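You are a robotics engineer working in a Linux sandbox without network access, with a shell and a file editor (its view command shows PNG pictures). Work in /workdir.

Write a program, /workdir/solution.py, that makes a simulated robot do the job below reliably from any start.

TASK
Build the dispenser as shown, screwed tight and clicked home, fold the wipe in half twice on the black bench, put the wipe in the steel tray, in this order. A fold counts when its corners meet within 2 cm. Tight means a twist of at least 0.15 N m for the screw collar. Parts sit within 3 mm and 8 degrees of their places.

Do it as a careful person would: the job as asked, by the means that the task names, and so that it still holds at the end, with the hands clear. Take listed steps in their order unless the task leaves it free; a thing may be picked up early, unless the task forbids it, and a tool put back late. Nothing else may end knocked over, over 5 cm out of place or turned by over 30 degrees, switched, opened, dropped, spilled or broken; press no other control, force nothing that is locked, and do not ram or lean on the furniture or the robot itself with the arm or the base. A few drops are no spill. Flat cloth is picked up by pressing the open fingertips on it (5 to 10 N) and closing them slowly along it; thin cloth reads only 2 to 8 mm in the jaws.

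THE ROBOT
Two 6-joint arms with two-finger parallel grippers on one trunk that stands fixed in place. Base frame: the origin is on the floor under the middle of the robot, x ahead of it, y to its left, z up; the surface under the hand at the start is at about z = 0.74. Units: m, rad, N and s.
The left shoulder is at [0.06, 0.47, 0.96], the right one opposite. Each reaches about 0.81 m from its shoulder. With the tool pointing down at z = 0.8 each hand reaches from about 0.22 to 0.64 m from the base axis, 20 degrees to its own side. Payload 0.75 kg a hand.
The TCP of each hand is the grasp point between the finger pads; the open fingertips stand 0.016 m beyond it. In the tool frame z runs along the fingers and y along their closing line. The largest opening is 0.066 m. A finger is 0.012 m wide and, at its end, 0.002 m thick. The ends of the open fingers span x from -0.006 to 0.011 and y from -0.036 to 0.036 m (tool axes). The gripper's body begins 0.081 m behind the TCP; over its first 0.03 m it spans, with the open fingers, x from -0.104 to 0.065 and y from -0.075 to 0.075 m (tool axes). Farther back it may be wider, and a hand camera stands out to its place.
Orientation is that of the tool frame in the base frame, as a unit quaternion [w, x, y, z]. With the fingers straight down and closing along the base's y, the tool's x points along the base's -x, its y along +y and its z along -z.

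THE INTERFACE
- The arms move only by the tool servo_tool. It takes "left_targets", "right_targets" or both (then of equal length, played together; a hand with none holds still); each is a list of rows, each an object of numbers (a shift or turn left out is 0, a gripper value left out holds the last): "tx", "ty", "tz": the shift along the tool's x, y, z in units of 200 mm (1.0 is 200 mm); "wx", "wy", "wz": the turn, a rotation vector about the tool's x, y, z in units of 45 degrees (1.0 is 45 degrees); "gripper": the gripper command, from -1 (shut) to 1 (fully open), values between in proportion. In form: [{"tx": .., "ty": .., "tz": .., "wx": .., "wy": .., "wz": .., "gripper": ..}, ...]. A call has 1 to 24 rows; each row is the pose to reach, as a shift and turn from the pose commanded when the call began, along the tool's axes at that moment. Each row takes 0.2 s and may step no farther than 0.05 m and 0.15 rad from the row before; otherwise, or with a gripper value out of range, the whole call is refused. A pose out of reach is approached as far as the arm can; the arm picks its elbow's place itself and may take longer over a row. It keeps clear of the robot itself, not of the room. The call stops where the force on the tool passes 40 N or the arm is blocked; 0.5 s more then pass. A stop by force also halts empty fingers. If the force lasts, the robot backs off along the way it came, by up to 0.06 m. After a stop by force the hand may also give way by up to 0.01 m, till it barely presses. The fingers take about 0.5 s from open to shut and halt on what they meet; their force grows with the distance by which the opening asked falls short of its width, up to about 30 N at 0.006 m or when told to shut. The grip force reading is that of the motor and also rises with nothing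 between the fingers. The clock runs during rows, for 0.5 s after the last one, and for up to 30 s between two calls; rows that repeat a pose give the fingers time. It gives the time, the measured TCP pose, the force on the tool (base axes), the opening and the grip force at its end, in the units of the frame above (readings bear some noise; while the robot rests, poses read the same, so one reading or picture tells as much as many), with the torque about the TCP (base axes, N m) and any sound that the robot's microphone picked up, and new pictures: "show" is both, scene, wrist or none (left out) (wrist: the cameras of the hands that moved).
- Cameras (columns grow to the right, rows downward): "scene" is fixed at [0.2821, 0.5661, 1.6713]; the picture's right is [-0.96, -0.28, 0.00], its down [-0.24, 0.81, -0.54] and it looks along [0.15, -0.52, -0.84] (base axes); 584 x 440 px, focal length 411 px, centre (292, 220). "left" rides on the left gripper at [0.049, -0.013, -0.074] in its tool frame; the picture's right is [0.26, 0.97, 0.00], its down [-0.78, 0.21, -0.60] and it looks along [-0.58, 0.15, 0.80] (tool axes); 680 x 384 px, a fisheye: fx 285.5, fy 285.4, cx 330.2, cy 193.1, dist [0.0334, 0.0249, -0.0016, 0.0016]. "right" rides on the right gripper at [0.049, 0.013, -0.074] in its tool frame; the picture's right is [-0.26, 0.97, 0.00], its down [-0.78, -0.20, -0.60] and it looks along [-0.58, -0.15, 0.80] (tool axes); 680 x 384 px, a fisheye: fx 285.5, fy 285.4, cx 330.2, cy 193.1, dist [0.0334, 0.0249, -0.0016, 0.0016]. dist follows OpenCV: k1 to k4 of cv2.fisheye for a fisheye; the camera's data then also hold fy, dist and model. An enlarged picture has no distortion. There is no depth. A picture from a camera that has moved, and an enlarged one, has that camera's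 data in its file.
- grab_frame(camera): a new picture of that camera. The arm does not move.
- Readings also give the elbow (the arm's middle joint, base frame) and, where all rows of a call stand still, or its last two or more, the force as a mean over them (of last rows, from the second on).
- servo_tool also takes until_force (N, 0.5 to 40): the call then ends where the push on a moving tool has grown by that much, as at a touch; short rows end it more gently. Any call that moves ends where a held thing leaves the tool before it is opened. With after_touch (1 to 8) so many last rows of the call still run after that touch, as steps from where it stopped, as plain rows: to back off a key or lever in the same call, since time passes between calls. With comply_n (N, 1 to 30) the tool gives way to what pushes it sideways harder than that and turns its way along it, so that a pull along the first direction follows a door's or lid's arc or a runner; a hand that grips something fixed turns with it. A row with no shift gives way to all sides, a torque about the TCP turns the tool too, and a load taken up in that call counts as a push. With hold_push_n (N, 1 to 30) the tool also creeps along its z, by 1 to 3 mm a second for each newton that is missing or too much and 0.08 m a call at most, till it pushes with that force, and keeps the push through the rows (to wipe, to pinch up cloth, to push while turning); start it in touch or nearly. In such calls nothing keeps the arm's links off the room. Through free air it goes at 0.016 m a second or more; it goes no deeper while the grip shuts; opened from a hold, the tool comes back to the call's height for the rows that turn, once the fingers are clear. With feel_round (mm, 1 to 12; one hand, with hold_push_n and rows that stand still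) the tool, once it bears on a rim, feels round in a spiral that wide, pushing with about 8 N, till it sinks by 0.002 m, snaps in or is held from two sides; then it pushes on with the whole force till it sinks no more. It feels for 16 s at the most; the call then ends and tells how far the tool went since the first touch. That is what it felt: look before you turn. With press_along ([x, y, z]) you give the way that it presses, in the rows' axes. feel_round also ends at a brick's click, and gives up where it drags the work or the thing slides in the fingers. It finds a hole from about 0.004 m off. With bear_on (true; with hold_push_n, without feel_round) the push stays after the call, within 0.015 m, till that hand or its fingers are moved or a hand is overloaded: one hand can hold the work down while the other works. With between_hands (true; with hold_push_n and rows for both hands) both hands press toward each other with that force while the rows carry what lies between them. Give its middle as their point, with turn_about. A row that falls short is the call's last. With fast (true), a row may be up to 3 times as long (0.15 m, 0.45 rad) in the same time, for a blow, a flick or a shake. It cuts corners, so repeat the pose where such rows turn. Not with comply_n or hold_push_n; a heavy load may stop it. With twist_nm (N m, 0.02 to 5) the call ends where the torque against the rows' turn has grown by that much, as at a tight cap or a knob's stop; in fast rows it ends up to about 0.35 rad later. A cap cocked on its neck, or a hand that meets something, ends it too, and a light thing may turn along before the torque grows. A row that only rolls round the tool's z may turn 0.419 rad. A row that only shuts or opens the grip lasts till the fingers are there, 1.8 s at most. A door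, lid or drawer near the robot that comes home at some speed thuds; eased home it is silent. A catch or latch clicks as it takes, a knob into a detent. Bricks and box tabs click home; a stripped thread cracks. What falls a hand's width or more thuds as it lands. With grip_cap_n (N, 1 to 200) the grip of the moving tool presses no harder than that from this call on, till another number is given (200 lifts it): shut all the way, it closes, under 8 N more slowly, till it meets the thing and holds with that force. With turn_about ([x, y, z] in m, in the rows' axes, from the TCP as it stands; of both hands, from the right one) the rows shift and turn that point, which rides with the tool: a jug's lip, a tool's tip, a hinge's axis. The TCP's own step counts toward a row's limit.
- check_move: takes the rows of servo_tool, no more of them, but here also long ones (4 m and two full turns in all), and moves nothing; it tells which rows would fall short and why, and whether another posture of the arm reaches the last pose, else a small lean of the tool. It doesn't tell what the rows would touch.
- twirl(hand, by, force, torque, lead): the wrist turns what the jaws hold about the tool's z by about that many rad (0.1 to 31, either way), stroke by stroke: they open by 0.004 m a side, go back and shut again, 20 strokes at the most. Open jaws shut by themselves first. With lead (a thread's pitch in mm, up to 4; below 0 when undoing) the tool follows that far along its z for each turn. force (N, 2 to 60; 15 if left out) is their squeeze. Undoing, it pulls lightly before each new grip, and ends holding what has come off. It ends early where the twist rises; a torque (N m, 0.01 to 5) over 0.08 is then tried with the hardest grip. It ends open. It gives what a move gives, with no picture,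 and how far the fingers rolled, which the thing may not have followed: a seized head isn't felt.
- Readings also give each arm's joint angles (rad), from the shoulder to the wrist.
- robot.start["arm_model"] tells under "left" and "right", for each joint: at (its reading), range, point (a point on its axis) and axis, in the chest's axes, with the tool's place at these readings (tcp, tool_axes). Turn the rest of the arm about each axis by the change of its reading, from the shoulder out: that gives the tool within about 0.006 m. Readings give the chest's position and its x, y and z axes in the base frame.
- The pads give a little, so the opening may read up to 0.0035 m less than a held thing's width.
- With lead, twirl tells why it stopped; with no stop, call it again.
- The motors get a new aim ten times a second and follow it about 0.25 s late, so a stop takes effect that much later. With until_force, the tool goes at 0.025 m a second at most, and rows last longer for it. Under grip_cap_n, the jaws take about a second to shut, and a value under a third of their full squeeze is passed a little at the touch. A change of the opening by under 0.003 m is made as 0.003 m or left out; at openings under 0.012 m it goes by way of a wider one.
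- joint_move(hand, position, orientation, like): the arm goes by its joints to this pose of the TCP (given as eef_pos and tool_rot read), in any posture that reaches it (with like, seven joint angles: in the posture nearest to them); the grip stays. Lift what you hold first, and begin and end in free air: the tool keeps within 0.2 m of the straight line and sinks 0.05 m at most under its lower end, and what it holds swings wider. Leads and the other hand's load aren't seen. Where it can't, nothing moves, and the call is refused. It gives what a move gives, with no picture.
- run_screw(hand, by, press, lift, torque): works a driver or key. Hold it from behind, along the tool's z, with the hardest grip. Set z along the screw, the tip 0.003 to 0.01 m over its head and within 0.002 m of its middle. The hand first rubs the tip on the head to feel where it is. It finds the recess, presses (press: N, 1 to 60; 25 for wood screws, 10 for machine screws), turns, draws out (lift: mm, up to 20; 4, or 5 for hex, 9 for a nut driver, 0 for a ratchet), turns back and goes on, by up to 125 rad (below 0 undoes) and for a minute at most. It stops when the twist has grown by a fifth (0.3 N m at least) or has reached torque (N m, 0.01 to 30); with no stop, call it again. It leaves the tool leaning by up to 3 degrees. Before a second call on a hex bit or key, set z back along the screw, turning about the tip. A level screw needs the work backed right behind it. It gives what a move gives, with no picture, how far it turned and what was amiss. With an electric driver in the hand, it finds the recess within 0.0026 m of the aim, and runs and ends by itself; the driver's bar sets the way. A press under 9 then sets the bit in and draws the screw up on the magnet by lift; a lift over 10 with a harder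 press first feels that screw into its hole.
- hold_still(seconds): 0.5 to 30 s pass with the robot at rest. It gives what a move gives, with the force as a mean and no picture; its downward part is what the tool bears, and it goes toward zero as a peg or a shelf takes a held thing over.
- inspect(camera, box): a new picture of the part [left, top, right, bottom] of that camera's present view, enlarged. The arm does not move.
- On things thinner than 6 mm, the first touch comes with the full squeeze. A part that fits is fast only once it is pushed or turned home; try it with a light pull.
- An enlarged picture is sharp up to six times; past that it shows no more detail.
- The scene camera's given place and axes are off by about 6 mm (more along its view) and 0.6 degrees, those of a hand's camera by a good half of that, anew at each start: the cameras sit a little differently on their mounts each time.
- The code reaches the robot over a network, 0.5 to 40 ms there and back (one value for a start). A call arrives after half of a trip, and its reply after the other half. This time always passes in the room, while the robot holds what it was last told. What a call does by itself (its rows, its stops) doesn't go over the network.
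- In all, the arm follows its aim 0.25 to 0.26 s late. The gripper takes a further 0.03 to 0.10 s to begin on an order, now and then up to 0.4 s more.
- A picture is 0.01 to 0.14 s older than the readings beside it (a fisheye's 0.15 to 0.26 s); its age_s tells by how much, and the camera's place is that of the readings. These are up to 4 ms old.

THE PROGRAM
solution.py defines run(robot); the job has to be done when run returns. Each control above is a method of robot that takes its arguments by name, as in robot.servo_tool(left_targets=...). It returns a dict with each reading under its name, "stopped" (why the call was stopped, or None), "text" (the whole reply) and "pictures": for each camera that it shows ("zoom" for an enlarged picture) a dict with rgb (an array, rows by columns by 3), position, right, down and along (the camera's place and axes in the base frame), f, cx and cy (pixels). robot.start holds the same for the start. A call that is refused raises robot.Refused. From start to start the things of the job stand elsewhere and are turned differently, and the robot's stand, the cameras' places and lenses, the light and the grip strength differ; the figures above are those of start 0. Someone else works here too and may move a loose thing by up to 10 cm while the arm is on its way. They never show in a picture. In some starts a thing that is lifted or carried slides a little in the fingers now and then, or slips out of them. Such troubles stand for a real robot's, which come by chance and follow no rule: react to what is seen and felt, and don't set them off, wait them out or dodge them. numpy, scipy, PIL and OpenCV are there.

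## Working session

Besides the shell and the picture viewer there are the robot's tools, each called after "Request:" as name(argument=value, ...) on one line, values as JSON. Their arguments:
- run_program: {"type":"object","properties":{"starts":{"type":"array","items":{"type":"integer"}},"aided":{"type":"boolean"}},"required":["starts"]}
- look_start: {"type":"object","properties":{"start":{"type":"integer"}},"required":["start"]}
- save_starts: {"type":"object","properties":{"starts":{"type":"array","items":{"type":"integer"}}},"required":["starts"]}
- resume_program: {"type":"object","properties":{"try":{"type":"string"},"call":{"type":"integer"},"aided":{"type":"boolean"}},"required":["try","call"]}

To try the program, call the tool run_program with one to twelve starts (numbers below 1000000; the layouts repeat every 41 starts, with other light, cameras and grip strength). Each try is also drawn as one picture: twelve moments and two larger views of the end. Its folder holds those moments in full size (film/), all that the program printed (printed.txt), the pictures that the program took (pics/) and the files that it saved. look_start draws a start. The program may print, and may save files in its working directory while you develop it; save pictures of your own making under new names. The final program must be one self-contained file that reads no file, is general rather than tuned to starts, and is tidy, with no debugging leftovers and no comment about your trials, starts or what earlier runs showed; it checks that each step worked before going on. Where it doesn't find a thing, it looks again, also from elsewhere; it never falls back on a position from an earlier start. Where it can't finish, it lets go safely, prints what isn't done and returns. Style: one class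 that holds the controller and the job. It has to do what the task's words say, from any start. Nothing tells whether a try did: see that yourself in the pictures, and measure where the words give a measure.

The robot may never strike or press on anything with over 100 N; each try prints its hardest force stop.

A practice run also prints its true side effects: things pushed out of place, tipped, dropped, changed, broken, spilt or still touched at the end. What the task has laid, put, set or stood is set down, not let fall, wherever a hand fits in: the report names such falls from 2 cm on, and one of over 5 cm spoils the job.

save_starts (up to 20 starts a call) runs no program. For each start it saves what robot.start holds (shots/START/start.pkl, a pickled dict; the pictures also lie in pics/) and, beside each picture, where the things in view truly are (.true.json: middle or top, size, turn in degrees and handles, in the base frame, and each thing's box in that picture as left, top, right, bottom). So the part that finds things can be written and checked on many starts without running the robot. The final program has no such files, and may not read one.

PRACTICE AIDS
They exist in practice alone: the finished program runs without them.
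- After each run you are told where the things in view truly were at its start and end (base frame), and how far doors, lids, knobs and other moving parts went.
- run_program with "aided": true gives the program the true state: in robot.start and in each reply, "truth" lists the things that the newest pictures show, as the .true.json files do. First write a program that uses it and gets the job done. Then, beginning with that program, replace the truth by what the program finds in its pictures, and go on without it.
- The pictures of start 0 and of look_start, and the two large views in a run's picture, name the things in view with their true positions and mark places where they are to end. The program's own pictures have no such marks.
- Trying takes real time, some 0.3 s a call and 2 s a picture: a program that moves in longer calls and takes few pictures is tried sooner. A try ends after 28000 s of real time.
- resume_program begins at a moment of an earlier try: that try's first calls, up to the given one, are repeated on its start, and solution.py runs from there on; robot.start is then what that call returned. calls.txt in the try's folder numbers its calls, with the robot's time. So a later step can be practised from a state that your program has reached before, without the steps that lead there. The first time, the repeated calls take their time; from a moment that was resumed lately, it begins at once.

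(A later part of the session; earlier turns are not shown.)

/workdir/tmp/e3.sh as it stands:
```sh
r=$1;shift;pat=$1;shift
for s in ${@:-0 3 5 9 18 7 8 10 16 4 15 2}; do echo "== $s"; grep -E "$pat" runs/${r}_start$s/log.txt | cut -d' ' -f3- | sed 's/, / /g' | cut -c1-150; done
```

```bash
cd /workdir; cat src/70_wipe.py
```

```text
    # ------------------------------------------------------------------ seeing the wipe

    @staticmethod
    def paleness(view, colours):
        """How much brighter and bluer than the bench in a view these colours are: about 1 for the wipe."""
        pixels = view.rgb[::4, ::4].reshape(-1, 3)
        share = pixels[:, 1] / np.percentile(pixels[:, 1], 98)
        ratios = np.log((colours + 5) / (np.median(pixels[np.abs(share - 0.48) < 0.17], axis=0) + 5))
        red, green, blue = np.moveaxis(ratios, -1, 0)
        return np.maximum(green, 0.1 * green) + 1.4 * np.maximum(green + blue - 2 * red, 0)

    def cloth(self, views, centre, reach, cell):
        """Points of the largest pale patch on the bench within reach of a centre, and points seen to be bare."""
        counts = np.full(2, 4 * int(reach / cell / 2))
        origin = centre[:2] - (counts - 1) * cell / 2
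        points = np.dstack([origin + np.moveaxis(np.indices(counts), 0, 2) * cell, np.full(counts, BENCH)])
        votes = 0
        for view in views:
            image, weight = self.chart(view, origin, cell, counts, BENCH + 0.003)
            votes += weight * np.sign(self.paleness(view, cv2.GaussianBlur(image, (0, 0), 0.8)) - 0.5)
        free = (self.room_at(points) > 0) & (np.abs(apply(inverse(self.places['tray'].pose), points)).max(2) > 0.112)
        patches, _ = ndimage.label(ndimage.binary_opening((votes > 0) & free))
        return points[patches == np.bincount(patches.ravel(), minlength=2)[1:].argmax() + 1], points[votes < 0]

    def find_wipe(self):
        """Look down on the wipe and renew the places of its corners."""
        arm, centre = self.right, self.wipe.mean(0)
        way = azimuth(centre - arm.shoulder)
        spot = arm.shoulder + heading(way) * np.clip(norm((centre - arm.shoulder)[:2]) - 0.12, 0.3, 0.45)
        self.park(self.left)
        views = self.tour(arm, [(*spot[:2], 0.97, way + yaw, lean, way) for yaw, lean in ((0.6, 0), (0, -0.35), (-0.6, 0))])
        points, _ = self.cloth(views, centre, 0.32, 0.002)
        self.show_cloth('wipe', views, centre, 0.32, 0.002, points)  # dev
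        first = self.bisector(self.corner(self.wipe, 0, 1)) + np.pi
        first += wrap(np.radians(cv2.minAreaRect(points[:, :2].astype(np.float32))[2] + 45) - first, np.pi / 2)
        step = -np.sign(np.linalg.det(self.corner(self.wipe, 0, 1))) * np.pi / 2
        self.wipe = np.array([self.apex(points, heading(first + i * step)) for i in range(4)])

    @staticmethod
    def apex(points, outward):
        """Where the two edges meet that bound the points at a right-angled corner."""
        sides = [heading(azimuth(outward) + way * np.pi / 4) for way in (-1, 1)]
        near = points[points @ outward > (points @ outward).max() - 0.018]
        return Z * BENCH + sum(side * np.percentile(near @ side, 99) for side in sides)

    def find_corner(self, arm, corner, reach):
        """How far from its supposed place the hand's camera shows a corner of the wipe, or None if it doesn't."""
        view, point = self.look(arm), corner[:3, 3]
        points, bare = self.cloth([view], point, reach + 0.025, 0.001)
        self.show_cloth('corner', [view], point, reach + 0.025, 0.001, points)  # dev
        if len(points) < 300:
            return None
        apex = self.apex(points, -heading(self.bisector(corner)))
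        return apex - point if np.sum(norm(bare - apex) < 0.015) > 300 and norm(apex - point) < reach else None

    # ------------------------------------------------------------------ planning for the wipe

    @staticmethod
    def corner(outline, index, other):
        """The frame of a corner of an outline: its y runs along the edge to the other corner, its x along the second."""
        edges = unit(outline[[(2 * index - other) % 4, other % 4]] - outline[index])
        return pose(outline[index], np.vstack([edges, Z]).T)

    @staticmethod
    def crease(outline):
        """The frame at the middle of the side between an outline's last two corners; its x points inward."""
        along = unit(outline[3] - outline[2])
        inward = np.cross(along, Z) * np.sign(np.cross(along, Z) @ (outline[0] - outline[2]))
        return pose(outline[2:].mean(0), turn(Z * azimuth(inward)))

    @staticmethod
    def bisector(corner):
        return azimuth(corner[:, 0] + corner[:, 1])

    @staticmethod
    def tiptoe(point, yaw, leans):
        """Tool poses with the fingertips at a point; a lean is a level vector, as long as the fingers lean that way."""
        T = np.zeros((*np.shape(leans)[:-1], 4, 4)) + np.eye(4)
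        T[..., :3, :3] = Rotation.from_rotvec(np.cross(leans, Z)).as_matrix() @ downward(yaw)
        return shifted(T, point - T[..., :3, :3] @ TIP + Z * 0.005 * np.abs(T[..., 2, :1]))

    def map_room(self):
        """Note for each cell over the bench how far it is from the nearest thing."""
        tops, rim = np.full(MAP_SIZE[:2], -1), apply(self.places['tray'].pose, resample(FORMS['tray'].lines[0], CELL)[0])
        cells = np.clip(np.round((np.vstack([self.obstacles('tray'), rim]) - MAP_ORIGIN) / CELL).astype(int), 0, MAP_SIZE - 1)
        np.maximum.at(tops, tuple(cells[:, :2].T), cells[:, 2])
        self.room = ndimage.distance_transform_edt(ndimage.grey_closing(tops, 5)[..., None] < np.arange(MAP_SIZE[2])) * CELL

    def room_at(self, points):
        cells = np.clip(((points - MAP_ORIGIN) / CELL + 0.5).astype(int), 0, MAP_SIZE - 1)
        return self.room[cells[..., 0], cells[..., 1], cells[..., 2]]

    def stance(self, arm, corner, gap, spots, yaw, leans, costs, opening=0.02):
        """The cheapest of these leans with which the fingertips can stand at spots in a corner's frame.

        The hand keeps within gap of the corner on the side of the other hand.
        """
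        probes = HAND_PROBES[:, :3] + np.outer(HAND_PROBES[:, 4], Y * opening)
        for point in apply(corner, spots):
            T = self.tiptoe(point, yaw, leans)
            q, strain = self.joints(arm, T), self.strain(arm, T)
            costs = costs + strain ** 2 + 100 * (strain > 0.95) * strain + 100 * (np.abs(q[:, 5] - q[:, 0] + yaw) > np.pi)
            chosen = costs < costs.min() + 50
            T, q, leans, costs = T[chosen], q[chosen], leans[chosen], costs[chosen]
            hand = probes @ T[:, :3, :3].transpose(0, 2, 1) + T[:, None, :3, 3]
            pitch = q[:, 1:3].sum(1, keepdims=True)
            forearm = (T[:, :3, 3] - arm.lengths[2] * T[:, :3, 2]
                       - np.arange(0, 0.25, 0.04)[:, None, None] * (heading(q[:, 0]) * np.sin(pitch) + Z * np.cos(pitch)))
            room = np.minimum((self.room_at(hand) - HAND_PROBES[:, 3]).min(1), self.room_at(forearm).min(0) - 0.05)
            room = np.minimum(room, gap - ((hand - corner[:3, 3]) @ corner[:3, 1]).max(1))
            floor = (hand[..., 2] - HAND_PROBES[:, 3]).min(1) - BENCH + 0.012
            lack = np.maximum(0, -np.minimum(room, floor))
            costs = costs + 0.5 * np.exp(-np.maximum(room, 0) / 0.01) + 100 * (lack > 0) + 1e4 * lack
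        best = costs.argmin()
        return Record(arm=arm, point=apply(corner, spots[0]), yaw=yaw, lean=leans[best], cost=costs[best])

    def pinching(self, route):
        """The stance for pinching the wipe at the start of a route, with both fingertips down."""
        source, style, options = route.source, route.style, []
        spots, wanted = np.add(style.bite, [(0, 0, 0), style.slide]), source[:3, :3] @ style.lean
        for skew in (-0.2, 0, 0.2):
            leans = np.outer(np.arange(-20, 21) * 0.05, heading(route.yaw + skew))
            options.append(self.stance(route.arm, source, style.gap, spots, route.yaw + skew, leans,
                                       style.care * norm(leans - wanted) ** 2 + 12 * skew ** 2, style.opening))
        return min(options, key=lambda option: option.cost)

    def passing(self, route, stop):
        """The stance at a stop of a hand's route."""
        target, (*spot, swivel, along, across, care) = route.target, stop
        yaw = route.yaw + route.turn + swivel * np.sign(np.linalg.det(target))
        leans = (LEANS + [along, across, 0]) @ target[:3, :3].T
        stance = self.stance(route.arm, target, route.style.gap, [spot], yaw, leans, care * norm(LEANS) ** 2)
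        return self.displaced(stance, target[:3, 0] * route.style.drift * (stance.lean @ target[:3, 0]))

    def watching(self, route, stop):
        """A stance at this stop from which the hand's camera shows the bench round the route's target."""
        here, options = self.tool(route.arm), []
        view, spots = self.imagine(route.arm, here), apply(route.target, lathe((0, 15), (0, 40))[::6])
        for change in np.mgrid[-2:3, -1:2, -1:2].reshape(3, -1).T * 0.3:
            stance = self.passing(route, np.add(stop, [0, 0, 0, *change, 0]))
            seen = self.in_sight(view, apply(here @ inverse(self.tiptoe(stance.point, stance.yaw, stance.lean)), spots))
            stance.cost += change @ change + 5 * np.mean(~seen)
            options.append(stance)
        return min(options, key=lambda option: option.cost)

    def plan_route(self, arm, source, target, style, limit):
        """How a hand, either way round, can bring a part of the wipe from source to target at a cost under the limit."""
        best, way = Record(cost=np.inf), azimuth(source[:3, 3] - arm.shoulder)
        for yaw in way + wrap(azimuth(source[:3, :3] @ style.facing) - way + np.array([0, np.pi])):
            route = Record(arm=arm, source=source, target=target, style=style, yaw=yaw, cost=0,
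                           turn=wrap(azimuth(target[:, 1]) - azimuth(source[:, 1])))
            ends = [stops[-1] for stops, _, _ in style.legs]
            for stop in (ends[-1], None, *ends[:-1][:2]):
                if route.cost < min(limit, best.cost):
                    route.cost += (self.passing(route, stop) if stop else self.pinching(route)).cost
            if route.cost < min(limit, best.cost):
                best = route
        return best

    def plan_routes(self, before, after, sources, targets, style, limit):
        """How both hands can bring two corners of one outline to two corners of another."""
        plan = Record(cost=0, routes=[])
        for arm, way in zip(self.arms, (1, -1)):
            plan.routes.append(self.plan_route(arm, self.corner(before, *sources[::way]), self.corner(after, *targets[::way]),
                                               style, limit - plan.cost))
            plan.cost += plan.routes[-1].cost
        return plan

    def spare_room(self, outline):
        """How far the wipe would lie from the things on the bench and from its front edge."""
        rim = resample(outline, 0.015)[0]
        return min(self.room_at(rim).min(), outline[:, 0].min() - self.places['nest'].pose[0, 3] + NEST_SETBACK)

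    def plan_laying(self, outline, limit=100):
        """How to draw the folded wipe by its second crease over the near rim of the tray and into its middle."""
        tray, source = self.places['tray'].pose, self.crease(outline)
        way = np.pi / 2 + wrap(azimuth(tray[:, 0]), np.pi / 2)
        target = pose(tray[:3, 3] - heading(way) * HALVED[2, 0] / 2, turn(Z * way))
        tail = apply(inverse(target), apply(source, X * 0.1))
        cost = 2 * angle_between(source, target) ** 2 + 100 * tail[1] ** 2
        route = self.plan_route(self.right, source, target, TRAY_LAYING, limit - cost)
        return Record(cost=cost + route.cost, routes=[route], result=apply(target @ inverse(source), outline))

    def plan_second_fold(self, outline, limit=100):
        """How to turn one end of the halved wipe over onto the other; corners 0 and 1 are those of its open side."""
        best = Record(cost=np.inf)
        for end in ([0, 3], [1, 2]):
            sources = sorted(end, key=lambda i: -outline[i, 1])
            targets = [i ^ 1 for i in sources]
            after = outline + unit(outline[sources[0]] - outline[targets[0]]) * SECOND_FOLD.haul
            after[sources] = (after[sources] + after[targets]) / 2
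            room = self.spare_room(after)
            if room > 0.008:
                result = after[sorted(targets) + end[::-1]]
                cost = 0.02 / room + self.plan_laying(result + self.crease(result)[:3, 0] * 0.025, limit).cost
                plan = self.plan_routes(outline, after, sources, targets, SECOND_FOLD, min(limit, best.cost) - cost)
                if plan.cost < np.inf:
                    best = Record(cost=plan.cost + cost, routes=plan.routes, result=result)
        return best

    def plan_first_fold(self, outline):
        """How to lift the open wipe by one side, lay half of it down and bring that side back onto the other."""
        best, places = Record(cost=100), []
        for x, y, yaw in np.mgrid[0.22:0.62:0.02, -0.24:0.2:0.02, -np.pi:np.pi:np.pi / 12].reshape(3, -1).T:
            after = apply(pose((x, y, BENCH), turn(Z * yaw)), HALVED)
            room = self.spare_room(after)
            if room > 0.015:
                places.append((0.04 / room, after))
        for cost, after in sorted(places, key=lambda place: norm(place[1].mean(0)[:2] - [0.45, 0]))[:500]:
            cost += self.plan_second_fold(after, best.cost - cost).cost
            for i in range(4):
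                sources, targets = ([i, (i + 1) % 4], [0, 1]) if outline[i, 1] > outline[(i + 1) % 4, 1] else ([(i + 1) % 4, i], [1, 0])
                change = wrap(azimuth(after[1] - after[0]) - azimuth(outline[(i + 1) % 4] - outline[i]))
                if abs(change) < 2.0 and cost < best.cost:
                    plan = self.plan_routes(outline, after, sources, targets, FIRST_FOLD, best.cost - cost)
                    if plan.cost + cost < best.cost:
                        best = Record(cost=plan.cost + cost, routes=plan.routes, result=after)
        return best

    # ------------------------------------------------------------------ handling the wipe

    @staticmethod
    def displaced(stance, shift):
        return Record(**{**vars(stance), 'point': stance.point + shift})

    def touch_down(self, arm, goal):
        """Set the open fingertips on the bench and bear on them."""
        self.move(arm, shifted(goal, Z * 0.012), speed=0.01, relax=True)
        self.settle(arm, shifted(goal, Z * 0.012), TIP, 0.0015)
        self.move(arm, shifted(goal, -Z * 0.001), speed=0.005, free=False, steady=True)
        for _ in range(4):
            before = self.tool(arm)
            self.press(arm, TIP, 4)
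            self.note('touch', arm.name, offset(goal, before, TIP)[:3], offset(goal, self.tool(arm), TIP)[:3], 'roll', self.tool(arm)[2, 1], arm.force)  # dev
            if offset(before, self.tool(arm), TIP)[2] > -0.0012:
                break

    def gather(self, routes):
        """Shut the jaws slowly along the bench, giving way inward as the corners rise between them."""
        starts = [self.tool(route.arm) for route in routes]
        for _ in range(4):
            widths, moves = np.r_[np.arange(0, max(route.arm.width for route in routes), 0.005)[::-1], 0, 0], []
            for route, start in zip(routes, starts):
                arm, slide = route.arm, route.source[:3, :3] @ route.style.slide
                openings = np.minimum(widths, arm.width)
                path = [self.joints(arm, shifted(start, slide * (1 - opening / route.style.opening))) for opening in openings]
                moves.append((arm, path + self.loading(arm, TIP, 3), openings))
            if not self.drive(moves, free=False, steady=True, grip_cap_n=200)['stopped']:
                break

    def posture(self, stance):
        return self.joints(stance.arm, self.tiptoe(stance.point, stance.yaw, stance.lean))

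    def carry(self, stops, speed=0.016):
        """Move the hands together through the stops, each a list of stances; the fingertips go straight."""
        arms, postures, rows = [stance.arm for stance in stops[0]], np.array([list(map(self.posture, stop)) for stop in stops]), []
        for before, after in zip(postures, postures[1:]):
            ends = [(self.tool(arm, a), self.tool(arm, b)) for arm, a, b in zip(arms, before, after)]
            for share in self.eased(max(max(norm(offset(A, B, TIP)[:3]) / speed, angle_between(A, B) / max(0.08, 2.4 * speed)) for A, B in ends)):
                poses = map(self.tool, arms, before + share * (after - before))
                rows.append([self.joints(arm, shifted(T, apply(A + share * (B - A) - T, TIP))) for arm, T, (A, B) in zip(arms, poses, ends)])
        paths = np.swapaxes(rows, 0, 1)
        for _ in range(4):
            if not self.drive([(arm, path, None) for arm, path in zip(arms, paths)], free=False)['stopped']:
                return
            paths = paths[:, sum(norm(path - arm.q) for arm, path in zip(arms, paths)).argmin():]
        raise Mishap('a hand is blocked')

    def follow(self, routes, stops, speed, watch):
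        """Move the hands on through these stops of their routes; with watch their cameras end on the targets."""
        stances = [[(self.watching if watch and stop is stops[-1] else self.passing)(route, stop) for route in routes] for stop in stops]
        self.note('stances', *[[(round(s.cost, 1), round(np.degrees(s.yaw)), *(np.linalg.solve(r.target[:3, :3], s.lean)[:2] * 100).round().astype(int).tolist()) for r, s in zip(routes, both)] for both in stances])  # dev
        self.carry([[route.stance for route in routes]] + stances, speed)
        for route, stance in zip(routes, stances[-1]):
            route.stance = stance

    def straddle(self, route):
        """Set a hand's fingertips on either side of what it is to pinch."""
        arm, stance = route.arm, self.pinching(route)
        self.travel(arm, self.tiptoe(stance.point + Z * 0.035, stance.yaw, stance.lean), route.style.opening)
        miss = None if route.style is TRAY_LAYING else self.find_corner(arm, route.source, 0.04)
        if miss is not None:
            route.source = shifted(route.source, miss)
        stance = route.stance = self.pinching(route)
        self.note('stance', arm.name, stance.point, 'yaw', np.degrees(stance.yaw), 'lean', stance.lean @ heading(self.bisector(route.source)), 'cost', stance.cost, 'seen', miss)  # dev
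        self.touch_down(arm, self.tiptoe(stance.point, stance.yaw, stance.lean))

    def pinch(self, routes):
        """Take hold of the wipe where the routes begin and lift it a little."""
        for _ in range(4):
            for route in routes:
                self.straddle(route)
            self.probe('wipe', 'set')  # dev
            self.gather(routes)
            self.probe('wipe', 'shut')  # dev
            down = [self.displaced(route.stance, apply(self.tool(route.arm), TIP) - route.stance.point) for route in routes]
            for route, stance in zip(routes, down):
                route.stance = self.displaced(stance, route.source[:3, :3] @ [0.005, 0, 0.035])
            self.carry([down, [route.stance for route in routes]], 0.012)
            for route in routes:
                self.anchor(route.arm)
            self.probe('wipe', 'held')  # dev
            routes = [route for route in routes if route.arm.width < 0.0006]
            if not routes:
                return
        raise Mishap("the wipe can't be pinched")

    def release(self, routes):
        """Open the jaws no more than the cloth needs and draw the fingers out of it."""
        self.call('servo_tool', **{route.arm.name + '_targets': [{'gripper': self.grip_value(route.style.slack)}] * 3 for route in routes})
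        self.carry([[route.stance for route in routes],
                    [self.displaced(route.stance, Z * 0.015 - self.tool(route.arm)[:3, 2] * 0.035) for route in routes]], 0.01)
        self.probe('wipe', 'laid', [routes[0].arm])  # dev

    def aim_at_corners(self, routes, reach):
        """Look where the corners lie that the held ones are to meet."""
        misses = np.array([self.seen(route, self.find_corner(route.arm, route.target, reach)) for route in routes])
        along = unit(sum(route.target[:3, 0] for route in routes))
        ahead = np.outer(misses @ along, along)
        for route, shift in zip(routes, ahead + (misses - ahead).mean(0)):
            route.target = shifted(route.target, shift)

    def bring(self, plan):
        """Pinch the wipe, follow the planned routes and let go."""
        routes = plan.routes
        self.routes = routes  # dev
        self.pinch(routes)
        for stops, speed, reach in routes[0].style.legs:
            self.follow(routes, stops, speed, reach > 0)
            self.probe('wipe', 'leg')  # dev
            if reach:
                self.aim_at_corners(routes, reach)
        for stance in (route.stance for route in routes):
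            self.settle(stance.arm, self.tiptoe(stance.point, stance.yaw, stance.lean), TIP, 0.002)
        self.probe('wipe', 'down')  # dev
        self.release(routes)

    def plan_smoothing(self, corner, across):
        """The best stance of either hand for walking along a side of the folded wipe to a corner."""
        spots, options = [(x, across, 0) for x in (0.09, 0.02)], []
        for arm in self.arms:
            way = azimuth(corner[:3, 3] - arm.shoulder)
            for yaw in way + wrap(azimuth(corner[:, 1]) - way + np.array([0, np.pi])):
                leans = np.outer(np.arange(-20, 21) * 0.05, heading(yaw))
                options.append(self.stance(arm, corner, np.inf, spots, yaw, leans, norm(leans) ** 2, 0.058))
        return min(options, key=lambda option: option.cost)

    def smooth(self, corner, across, roll=0.06):
        """Walk the fingertips from the crease to a corner: the rear one pins the wipe while the other strokes ahead."""
        stance, ahead = self.plan_smoothing(corner, across), -corner[:3, 0]
        arm, openings = stance.arm, np.linspace(0.013, 0.063, 10)
        start = self.tiptoe(stance.point, stance.yaw, stance.lean)
        self.note('smooth', arm.name, stance.cost, stance.lean)  # dev
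        self.travel(arm, shifted(start, Z * 0.04), openings[0])
        self.touch_down(arm, shifted(start, Z * 0.003))
        rear = stance.point - ahead * openings[0] / 2
        for step in range(3):
            way = 1 - 2 * (step % 2)
            pin = rear + ahead * (step // 2 * np.ptp(openings) + step % 2 * openings[-1])
            pin[2] = BENCH + offset(start, self.tool(arm), TIP)[2] - abs(self.tool(arm)[2, 1]) * arm.width / 2 - 0.001
            widths = np.pad(openings[::way], 1, 'edge')
            path = [self.joints(arm, turned(shifted(start, pin - stance.point + ahead * way * width / 2), np.cross(ahead, Z) * way * roll, pin))
                    for width in widths]
            self.drive([(arm, path + self.loading(arm, TIP, 3), widths)], free=False)
            T = self.tool(arm)  # dev
            self.note('walk', step, *sorted([apply(inverse(corner) @ T, TIP + Y * s * arm.width / 2) for s in (1, -1)], key=lambda p: -p[0]), arm.force)  # dev
        self.rise(arm, 0.04)

    def peering(self, corner, arms):
        """The best stance for looking at a corner from outside, where the edges of its layers show."""
        options, inward = [], self.bisector(corner)
        for arm in arms:
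            way = azimuth(corner[:3, 3] - arm.shoulder)
            for skew in (-0.5, 0, 0.5):
                costs = 4 * norm(LEANS - 0.3 * heading(inward)) ** 2 + 2 * skew ** 2
                options.append(self.stance(arm, corner, np.inf, [(-0.015, -0.015, 0.035)], way + wrap(inward + skew - way), LEANS, costs, OPENING))
        return min(options, key=lambda option: option.cost)

    def slide(self, arm, corner, yaw, start, end):
        """Press a fingertip on the top layer and slide it from one spot of a corner's frame to another."""
        stance = self.stance(arm, corner, np.inf, [start, end], yaw, LEANS, norm(LEANS) ** 2, 0)
        goal = self.tiptoe(stance.point + Z * 0.002, stance.yaw, stance.lean)
        self.move(arm, shifted(goal, Z * 0.035), 0.001, speed=0.02)
        self.touch_down(arm, goal)
        self.probe('wipe', 'touch')  # dev
        here, way = self.tool(arm), corner[:3, :3] @ np.subtract(end, start)
        shares = np.r_[np.linspace(0, 1, int(norm(way) / 0.003) + 2)[1:], 1]
        path = [self.joints(arm, shifted(here, way * share - Z * 0.0005)) for share in shares]
        self.drive([(arm, path + self.loading(arm, TIP, 2), None)], free=False, steady=True)
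        self.note('slid', arm.name, way @ corner[:3, :3], offset(here, self.tool(arm), TIP)[:3] @ corner[:3, :3], stance.cost)  # dev
        self.probe('wipe', 'slid')  # dev
        self.move(arm, shifted(self.tool(arm), Z * 0.02), speed=0.006, free=False, steady=True)

    def show_cloth(self, *words): pass  # dev
```

```bash
cd /workdir; bash tmp/e3.sh 031 "STACK 1 peer|STACK 2 laid|STACK 2 peer|STACK 3 peer" 18 7 8 10 16 4 15 2 | awk '{print}' | cut -c1-90
```

```text
== 18
STACK 1 peer #10 c0 (0 0 1) (9 7 3) max 12
STACK 1 peer #11 c0 (-8 -4 1) (7 10 4) max 13
STACK 1 peer #12 c0 (-8 -4 1) (8 9 5) max 13
STACK 1 peer #13 c0 (0 0 1) (34 24 0) max 42
STACK 1 peer #14 c0 (-29 -12 1) (24 13 1) max 27
STACK 1 peer #15 c0 (-48 -16 1) (16 10 1) max 19
STACK 2 laid (0 0 1) (4 11 1) (1 4 17) (28 0 42) max 50
STACK 2 peer #26 c0 (0 0 1) (4 12 1) (-8 0 8) (-9 -6 8) max 24
STACK 2 peer #27 c0 (11 6 1) (4 13 1) (-8 -1 4) (-8 -7 4) max 24
STACK 2 peer #28 c0 (18 13 1) (4 13 1) (-8 -1 4) (-8 -7 4) max 24
STACK 2 peer #29 c0 (26 18 1) (4 13 1) (-8 -1 4) (-8 -7 4) max 24
STACK 3 peer #33 c0 (0 0 1) (3 15 1) (3 -1 7) (16 -16 0) max 33
STACK 3 peer #34 c0 (-14 24 1) (5 14 1) (3 -2 8) (13 -17 1) max 32
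STACK 3 peer #35 c0 (-27 50 1) (7 13 1) (3 -2 9) (11 -20 2) max 33
STACK 3 peer #36 c0 (-36 77 1) (10 10 1) (3 -4 8) (7 -22 1) max 32
== 7
STACK 1 peer #10 c0 (0 0 1) (7 7 1) max 10
STACK 1 peer #11 c0 (-4 -2 1) (5 6 1) max 8
STACK 1 peer #12 c0 (0 0 1) (14 7 1) max 16
STACK 1 peer #13 c0 (-7 -3 1) (11 7 1) max 13
STACK 1 peer #14 c0 (-12 -5 1) (13 7 1) max 15
STACK 2 laid (0 0 1) (3 4 1) (5 3 16) (14 -8 22) max 27
STACK 2 peer #25 c0 (0 0 1) (3 4 1) (1 2 5) (8 -10 11) max 18
STACK 2 peer #26 c0 (-5 10 1) (3 3 1) (1 1 5) (7 -14 7) max 18
STACK 2 peer #27 c0 (-10 23 1) (3 4 1) (1 1 5) (6 -14 5) max 19
STACK 2 peer #28 c0 (-12 37 1) (3 3 1) (1 1 4) (5 -16 5) max 20
STACK 3 peer #32 c0 (0 0 1) (2 5 3) (5 3 4) (9 -13 4) max 20
STACK 3 peer #33 c0 (-7 18 1) (2 5 3) (5 2 4) (8 -14 4) max 20
STACK 3 peer #34 c0 (-12 34 1) (3 5 2) (5 2 4) (7 -15 3) max 21
STACK 3 peer #35 c0 (-16 50 1) (3 4 3) (5 0 4) (5 -16 3) max 20
== 8
STACK 1 peer #10 c0 (0 0 1) (21 5 1) max 22
STACK 1 peer #11 c0 (-26 8 1) (-19 34 11) max 41
STACK 1 peer #12 c0 (1 -8 1) (-23 27 12) max 37
STACK 1 peer #13 c0 (0 0 1) (3 3 1) max 4
STACK 2 laid (0 0 1) (11 -21 6) (24 -17 28) (28 -17 17) max 41
STACK 2 peer #24 c0 (0 0 1) (13 -22 1) (16 -22 17) (23 -19 7) max 32
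STACK 2 peer #25 c0 (-14 24 1) (8 -24 0) (9 -25 15) (18 -23 5) max 30
STACK 2 peer #26 c0 (-27 50 1) (4 -25 0) (4 -26 12) (14 -26 4) max 30
STACK 2 peer #27 c0 (-33 81 1) (-2 -25 0) (-4 -28 11) (8 -30 4) max 31
STACK 3 peer #31 c0 (0 0 1) (5 -24 3) (9 -26 14) (29 -33 6) max 45
STACK 3 peer #32 c0 (-21 50 1) (-3 -25 1) (1 -27 13) (20 -40 5) max 45
STACK 3 peer #33 c0 (-23 105 1) (-8 -20 0) (-7 -27 16) (3 -44 4) max 44
STACK 3 peer #34 c0 (-12 150 1) (-18 -5 1) (-18 -11 15) (-18 -32 4) max 36
== 10
STACK 1 peer #10 c0 (0 0 1) (7 0 1) max 7
STACK 1 peer #11 c0 (-5 3 1) (7 0 0) max 7
STACK 1 peer #12 c0 (-7 3 1) (6 -1 0) max 6
STACK 1 peer #13 c0 (0 0 1) (3 11 1) max 11
STACK 1 peer #14 c0 (1 -2 1) (4 9 1) max 10
STACK 1 peer #15 c0 (1 -2 1) (3 10 1) max 10
STACK 2 laid (0 0 1) (-12 6 2) (8 3 5) (10 1 17) max 27
STACK 2 peer #26 c0 (0 0 1) (-13 7 2) (6 3 1) (4 -1 5) max 20
STACK 2 peer #27 c0 (-1 1 1) (-12 7 2) (8 3 1) (4 0 5) max 20
STACK 3 peer #31 c0 (0 0 1) (-8 11 5) (17 -2 1) (16 -8 6) max 31
STACK 3 peer #32 c0 (-15 16 1) (-7 12 5) (17 -4 1) (16 -9 6) max 31
STACK 3 peer #33 c0 (-25 32 1) (0 10 15) (13 -6 1) (12 -11 6) max 25
STACK 3 peer #34 c0 (-27 50 8) (1 4 9) (8 -9 -6) (5 -15 -2) max 22
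== 16
STACK 1 peer #10 c0 (0 0 1) (13 2 7) max 15
STACK 1 peer #11 c0 (-11 2 1) (15 -2 1) max 15
STACK 1 peer #12 c0 (-21 8 1) (13 -2 1) max 14
STACK 1 peer #13 c0 (0 0 1) (14 17 11) max 25
STACK 1 peer #14 c0 (-8 -9 1) (11 14 9) max 20
STACK 1 peer #15 c0 (-15 -19 1) (11 14 9) max 20
STACK 2 laid (0 0 1) (1 14 1) (291 -9 9) (304 -22 0) max 305
STACK 2 peer #26 c0 (0 0 1) (-14 18 0) (279 -6 9) (293 -19 0) max 309
STACK 3 peer #30 c0 (0 0 -3) (60 -38 1) (343 -86 15) (238 -182 0) max 354
== 4
STACK 1 peer #10 c0 (0 0 1) (9 5 3) max 11
STACK 1 peer #11 c0 (-6 0 1) (8 4 3) max 10
STACK 1 peer #12 c0 (-14 1 1) (10 3 1) max 10
STACK 1 peer #13 c0 (0 0 1) (14 7 4) max 16
STACK 1 peer #14 c0 (-4 -1 1) (13 7 4) max 15
STACK 1 peer #15 c0 (-5 -2 1) (12 6 3) max 14
STACK 2 laid (0 0 1) (-1 10 5) (6 3 26) (61 11 41) max 74
STACK 2 peer #26 c0 (0 0 1) (-1 9 0) (-5 -1 4) (-4 -11 2) max 20
STACK 2 peer #27 c0 (4 10 1) (-1 9 0) (-6 0 2) (-4 -9 1) max 19
STACK 2 peer #28 c0 (7 17 1) (-1 11 0) (-6 2 2) (-4 -8 1) max 19
STACK 2 peer #29 c0 (10 25 1) (-1 9 0) (-6 1 2) (-5 -8 0) max 18
STACK 3 peer #33 c0 (0 0 2) (-1 9 3) (5 1 3) (7 -9 1) max 19
STACK 3 peer #34 c0 (-4 14 2) (-1 9 3) (4 2 3) (6 -9 1) max 19
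STACK 3 peer #35 c0 (-7 24 2) (0 10 2) (5 1 2) (6 -9 0) max 19
STACK 3 peer #36 c0 (-11 34 2) (1 9 2) (5 0 2) (6 -10 0) max 19
== 15
STACK 1 peer #10 c0 (0 0 1) (13 4 2) max 14
STACK 1 peer #11 c0 (-10 0 1) (9 4 1) max 10
STACK 1 peer #12 c0 (-20 3 1) (8 4 1) max 10
STACK 1 peer #13 c0 (0 0 1) (17 18 0) max 25
STACK 1 peer #14 c0 (-9 -12 1) (14 13 1) max 19
STACK 1 peer #15 c0 (-16 -18 1) (13 12 1) max 18
STACK 2 laid (0 0 1) (0 10 1) (-7 29 15) (6 3 9) max 34
STACK 2 peer #26 c0 (0 0 1) (-2 10 2) (-10 28 14) (6 2 8) max 33
STACK 3 peer #30 c0 (0 0 1) (-1 10 2) (1 30 18) (27 -7 8) max 46
STACK 3 peer #31 c0 (-24 22 1) (2 10 2) (7 29 18) (26 -12 8) max 46
STACK 3 peer #32 c0 (-29 45 19) (0 6 -1) (-2 25 3) (8 -17 -10) max 45
STACK 3 peer #33 c0 (-31 66 21) (0 6 1) (-1 24 3) (1 -19 -12) max 46
== 2
STACK 1 peer #10 c0 (0 0 1) (12 -2 1) max 12
STACK 1 peer #11 c0 (-13 7 1) (8 -4 0) max 9
STACK 1 peer #12 c0 (-15 8 1) (6 -2 0) max 7
STACK 1 peer #13 c0 (0 0 1) (7 11 8) max 16
STACK 1 peer #14 c0 (-1 -8 1) (5 11 4) max 12
STACK 1 peer #15 c0 (0 -13 1) (4 10 4) max 11
STACK 2 laid (0 0 1) (-4 7 1) (16 4 17) (25 8 27) max 39
STACK 2 peer #26 c0 (0 0 1) (-4 7 1) (10 5 9) (15 2 12) max 23
STACK 2 peer #27 c0 (-4 2 1) (-4 7 1) (10 5 8) (16 0 9) max 23
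STACK 2 peer #28 c0 (-12 7 1) (-4 8 1) (11 4 7) (16 -2 8) max 23
STACK 2 peer #29 c0 (-18 11 1) (-4 8 1) (11 3 7) (16 -2 8) max 23
STACK 3 peer #33 c0 (0 0 2) (-6 8 3) (7 6 6) (49 -20 5) max 61
STACK 3 peer #34 c0 (-25 35 1) (-1 9 18) (0 7 10) (26 -23 5) max 43
STACK 3 peer #35 c0 (-28 69 2) (-10 19 34) (-6 10 26) (3 -25 3) max 55
STACK 3 peer #36 c0 (-30 108 1) (-7 18 24) (-1 4 20) (2 -31 1) max 55
```

```bash
cd /workdir; cat src/06_parts.py | sed -n 60,111p
```

```text
FINGER_SKIN, PALM_SKIN = [np.vstack([surface_points(body, 0.014) for body in bodies]) for bodies in (FINGER, PALM)]
ROBOT_STAND = surface_points(block((120, 185), (-620, 620), (740, 835)), 0.02)

# Where a part may be gripped: height on its axis and width there. It is fitted with the first of these grips.
GRIPS = {'bottle': [(0.078, 0.029)], 'pump': [(0.019, 0.012), (-0.014, 0.0145), (-0.040, 0.005)],
         'collar': [(0.007, 0.040)], 'sleeve': [(0.014, 0.021)], 'dish': [(0.014, 0.046)], 'cover': [(0.007, 0.053)]}

# The dispenser from the bottom up. A part is aimed at onto, to within play, and ends seat above that one's origin. So
# far above the seat it clears the work (clear) and may catch on an edge (rim). A push fit is pressed at its floor.
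STEPS = {
    'bottle': Record(onto='nest', play=0.003, seat=0.004, clear=0.0175, rim=0.0175, floor=None),
    'pump': Record(onto='bottle', play=0.006, seat=0.086, clear=0.0725, rim=0.0725, floor=None),
    'collar': Record(onto='stem', play=0.0018, seat=-0.003, clear=0.0435, rim=0.025, floor=None),
    'sleeve': Record(onto='stem', play=0.0016, seat=0.005, clear=0.0355, rim=0.0287, floor=None),
    'dish': Record(onto='stem', play=0.0015, seat=0.0337, clear=0.0068, rim=0.0068, floor=0.0135),
    'cover': Record(onto='dish', play=0.002, seat=0.0137, clear=0.0063, rim=0.0063, floor=0.0147),
}
AWKWARD = 5.0                   # a part whose grasp costs more than this is first moved to a better spot
LEAD = 0.003 / (2 * np.pi)      # how far the collar sinks for each radian
COLLAR_HOME = -0.009            # its height over the pump's origin when it is right down
NEST_SETBACK = 0.207            # how far behind the bench's front edge the nest is bolted down
SIDE = 0.303                    # of the open wipe
HALVED = np.array([[0, 1, 0], [0, -1, 0], [1, -1, 0], [1, 1, 0]]) * [0.145, SIDE / 2, 0]
LEANS = np.array([(x, y, 0) for x in np.arange(-8, 9) * 0.15 for y in np.arange(-8, 9) * 0.15 if np.hypot(x, y) < 1.25])
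CELL = 0.005                    # of the map of the room over the bench
MAP_ORIGIN, MAP_SIZE = np.array([0.05, -0.65, BENCH]), np.array([180, 260, 70])
# Points on the hand, the room that each needs, and how far it moves along y as the jaws open.
HAND_PROBES = np.array([(*point, 0.018, 0) for body in PALM for point in surface_points(body, 0.026)]
                       + [(*point * [1, side, 1], 0.004, side / 2) for body in FINGER for point in surface_points(body, 0.02)
                          for side in (1, -1)])

# How a hand handles a part of the wipe. Each leg of its way has stops, a speed and how far round its target it then looks.
# A stop is given from that target: the fingertips' place (along the wipe's side, across toward the other hand, up), their
# swivel, their lean (along, across) and how much that lean matters.
FIRST_FOLD = Record(
    gap=SIDE / 2, facing=(1, 1, 0), opening=0.052, bite=(0.011, 0.011, 0), slide=(0.011, 0.011, 0), lean=(0, 0, 0), care=2,
    slack=0.02, drift=0.016,
    legs=[([(-0.038, 0.015, 0.325, 0.8, 0, 0, 1)], 0.02, 0), ([(0.152, 0.015, 0.125, 0.8, 0, 0, 1)], 0.044, 0),
          ([(0.12, 0.015, 0.1, 0.6, 0, 0, 1), (0.078, 0.015, 0.066, 0.4, 0, 0, 1)], 0.02, 0.045),
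          ([(0.042, 0.016, 0.046, 0.1, 0, 0, 1), (0.013, 0.014, 0.02, 0, 0, 0, 2)], 0.012, 0)])
SECOND_FOLD = Record(
    gap=0.0725, facing=(1, 1, 0), opening=OPENING, bite=(0.01, 0.01, 0), slide=(0.012, 0.012, 0), lean=(0.6, 0.6, 0), care=3,
    haul=0.09, slack=0.024, drift=-0.012,
    legs=[([(0.28, 0.016, 0.045, 0, 0, 0.6, 2)], 0.02, 0),
          ([(0.215, 0.016, 0.08, 0.15, 0, 0.7, 2), (0.152, 0.016, 0.085, 0.35, 0.2, 0.7, 2)], 0.02, 0.06),
          ([(0.098, 0.016, 0.07, 0.55, 0.4, 0.7, 1)], 0.02, 0.03),
          ([(0.062, 0.016, 0.042, 0.65, 0.55, 0.6, 1), (0.037, 0.016, 0.02, 0.7, 0.6, 0.6, 3)], 0.012, 0)])
TRAY_LAYING = Record(
    gap=np.inf, facing=(0, 1, 0), opening=0.046, bite=(0.005, 0, 0), slide=(0.023, 0, 0), lean=(0, 0, 0), care=2,
    slack=0.02, drift=0,
    legs=[([(0.21, 0, 0.05, 0, 0, 0, 1)], 0.014, 0),
          ([(0.13, 0, 0.05, 0, 0, 0, 1), (0.06, 0, 0.03, 0, 0, 0, 1), (0.016, 0, 0.014, 0, 0, 0, 2)], 0.014, 0)])
```

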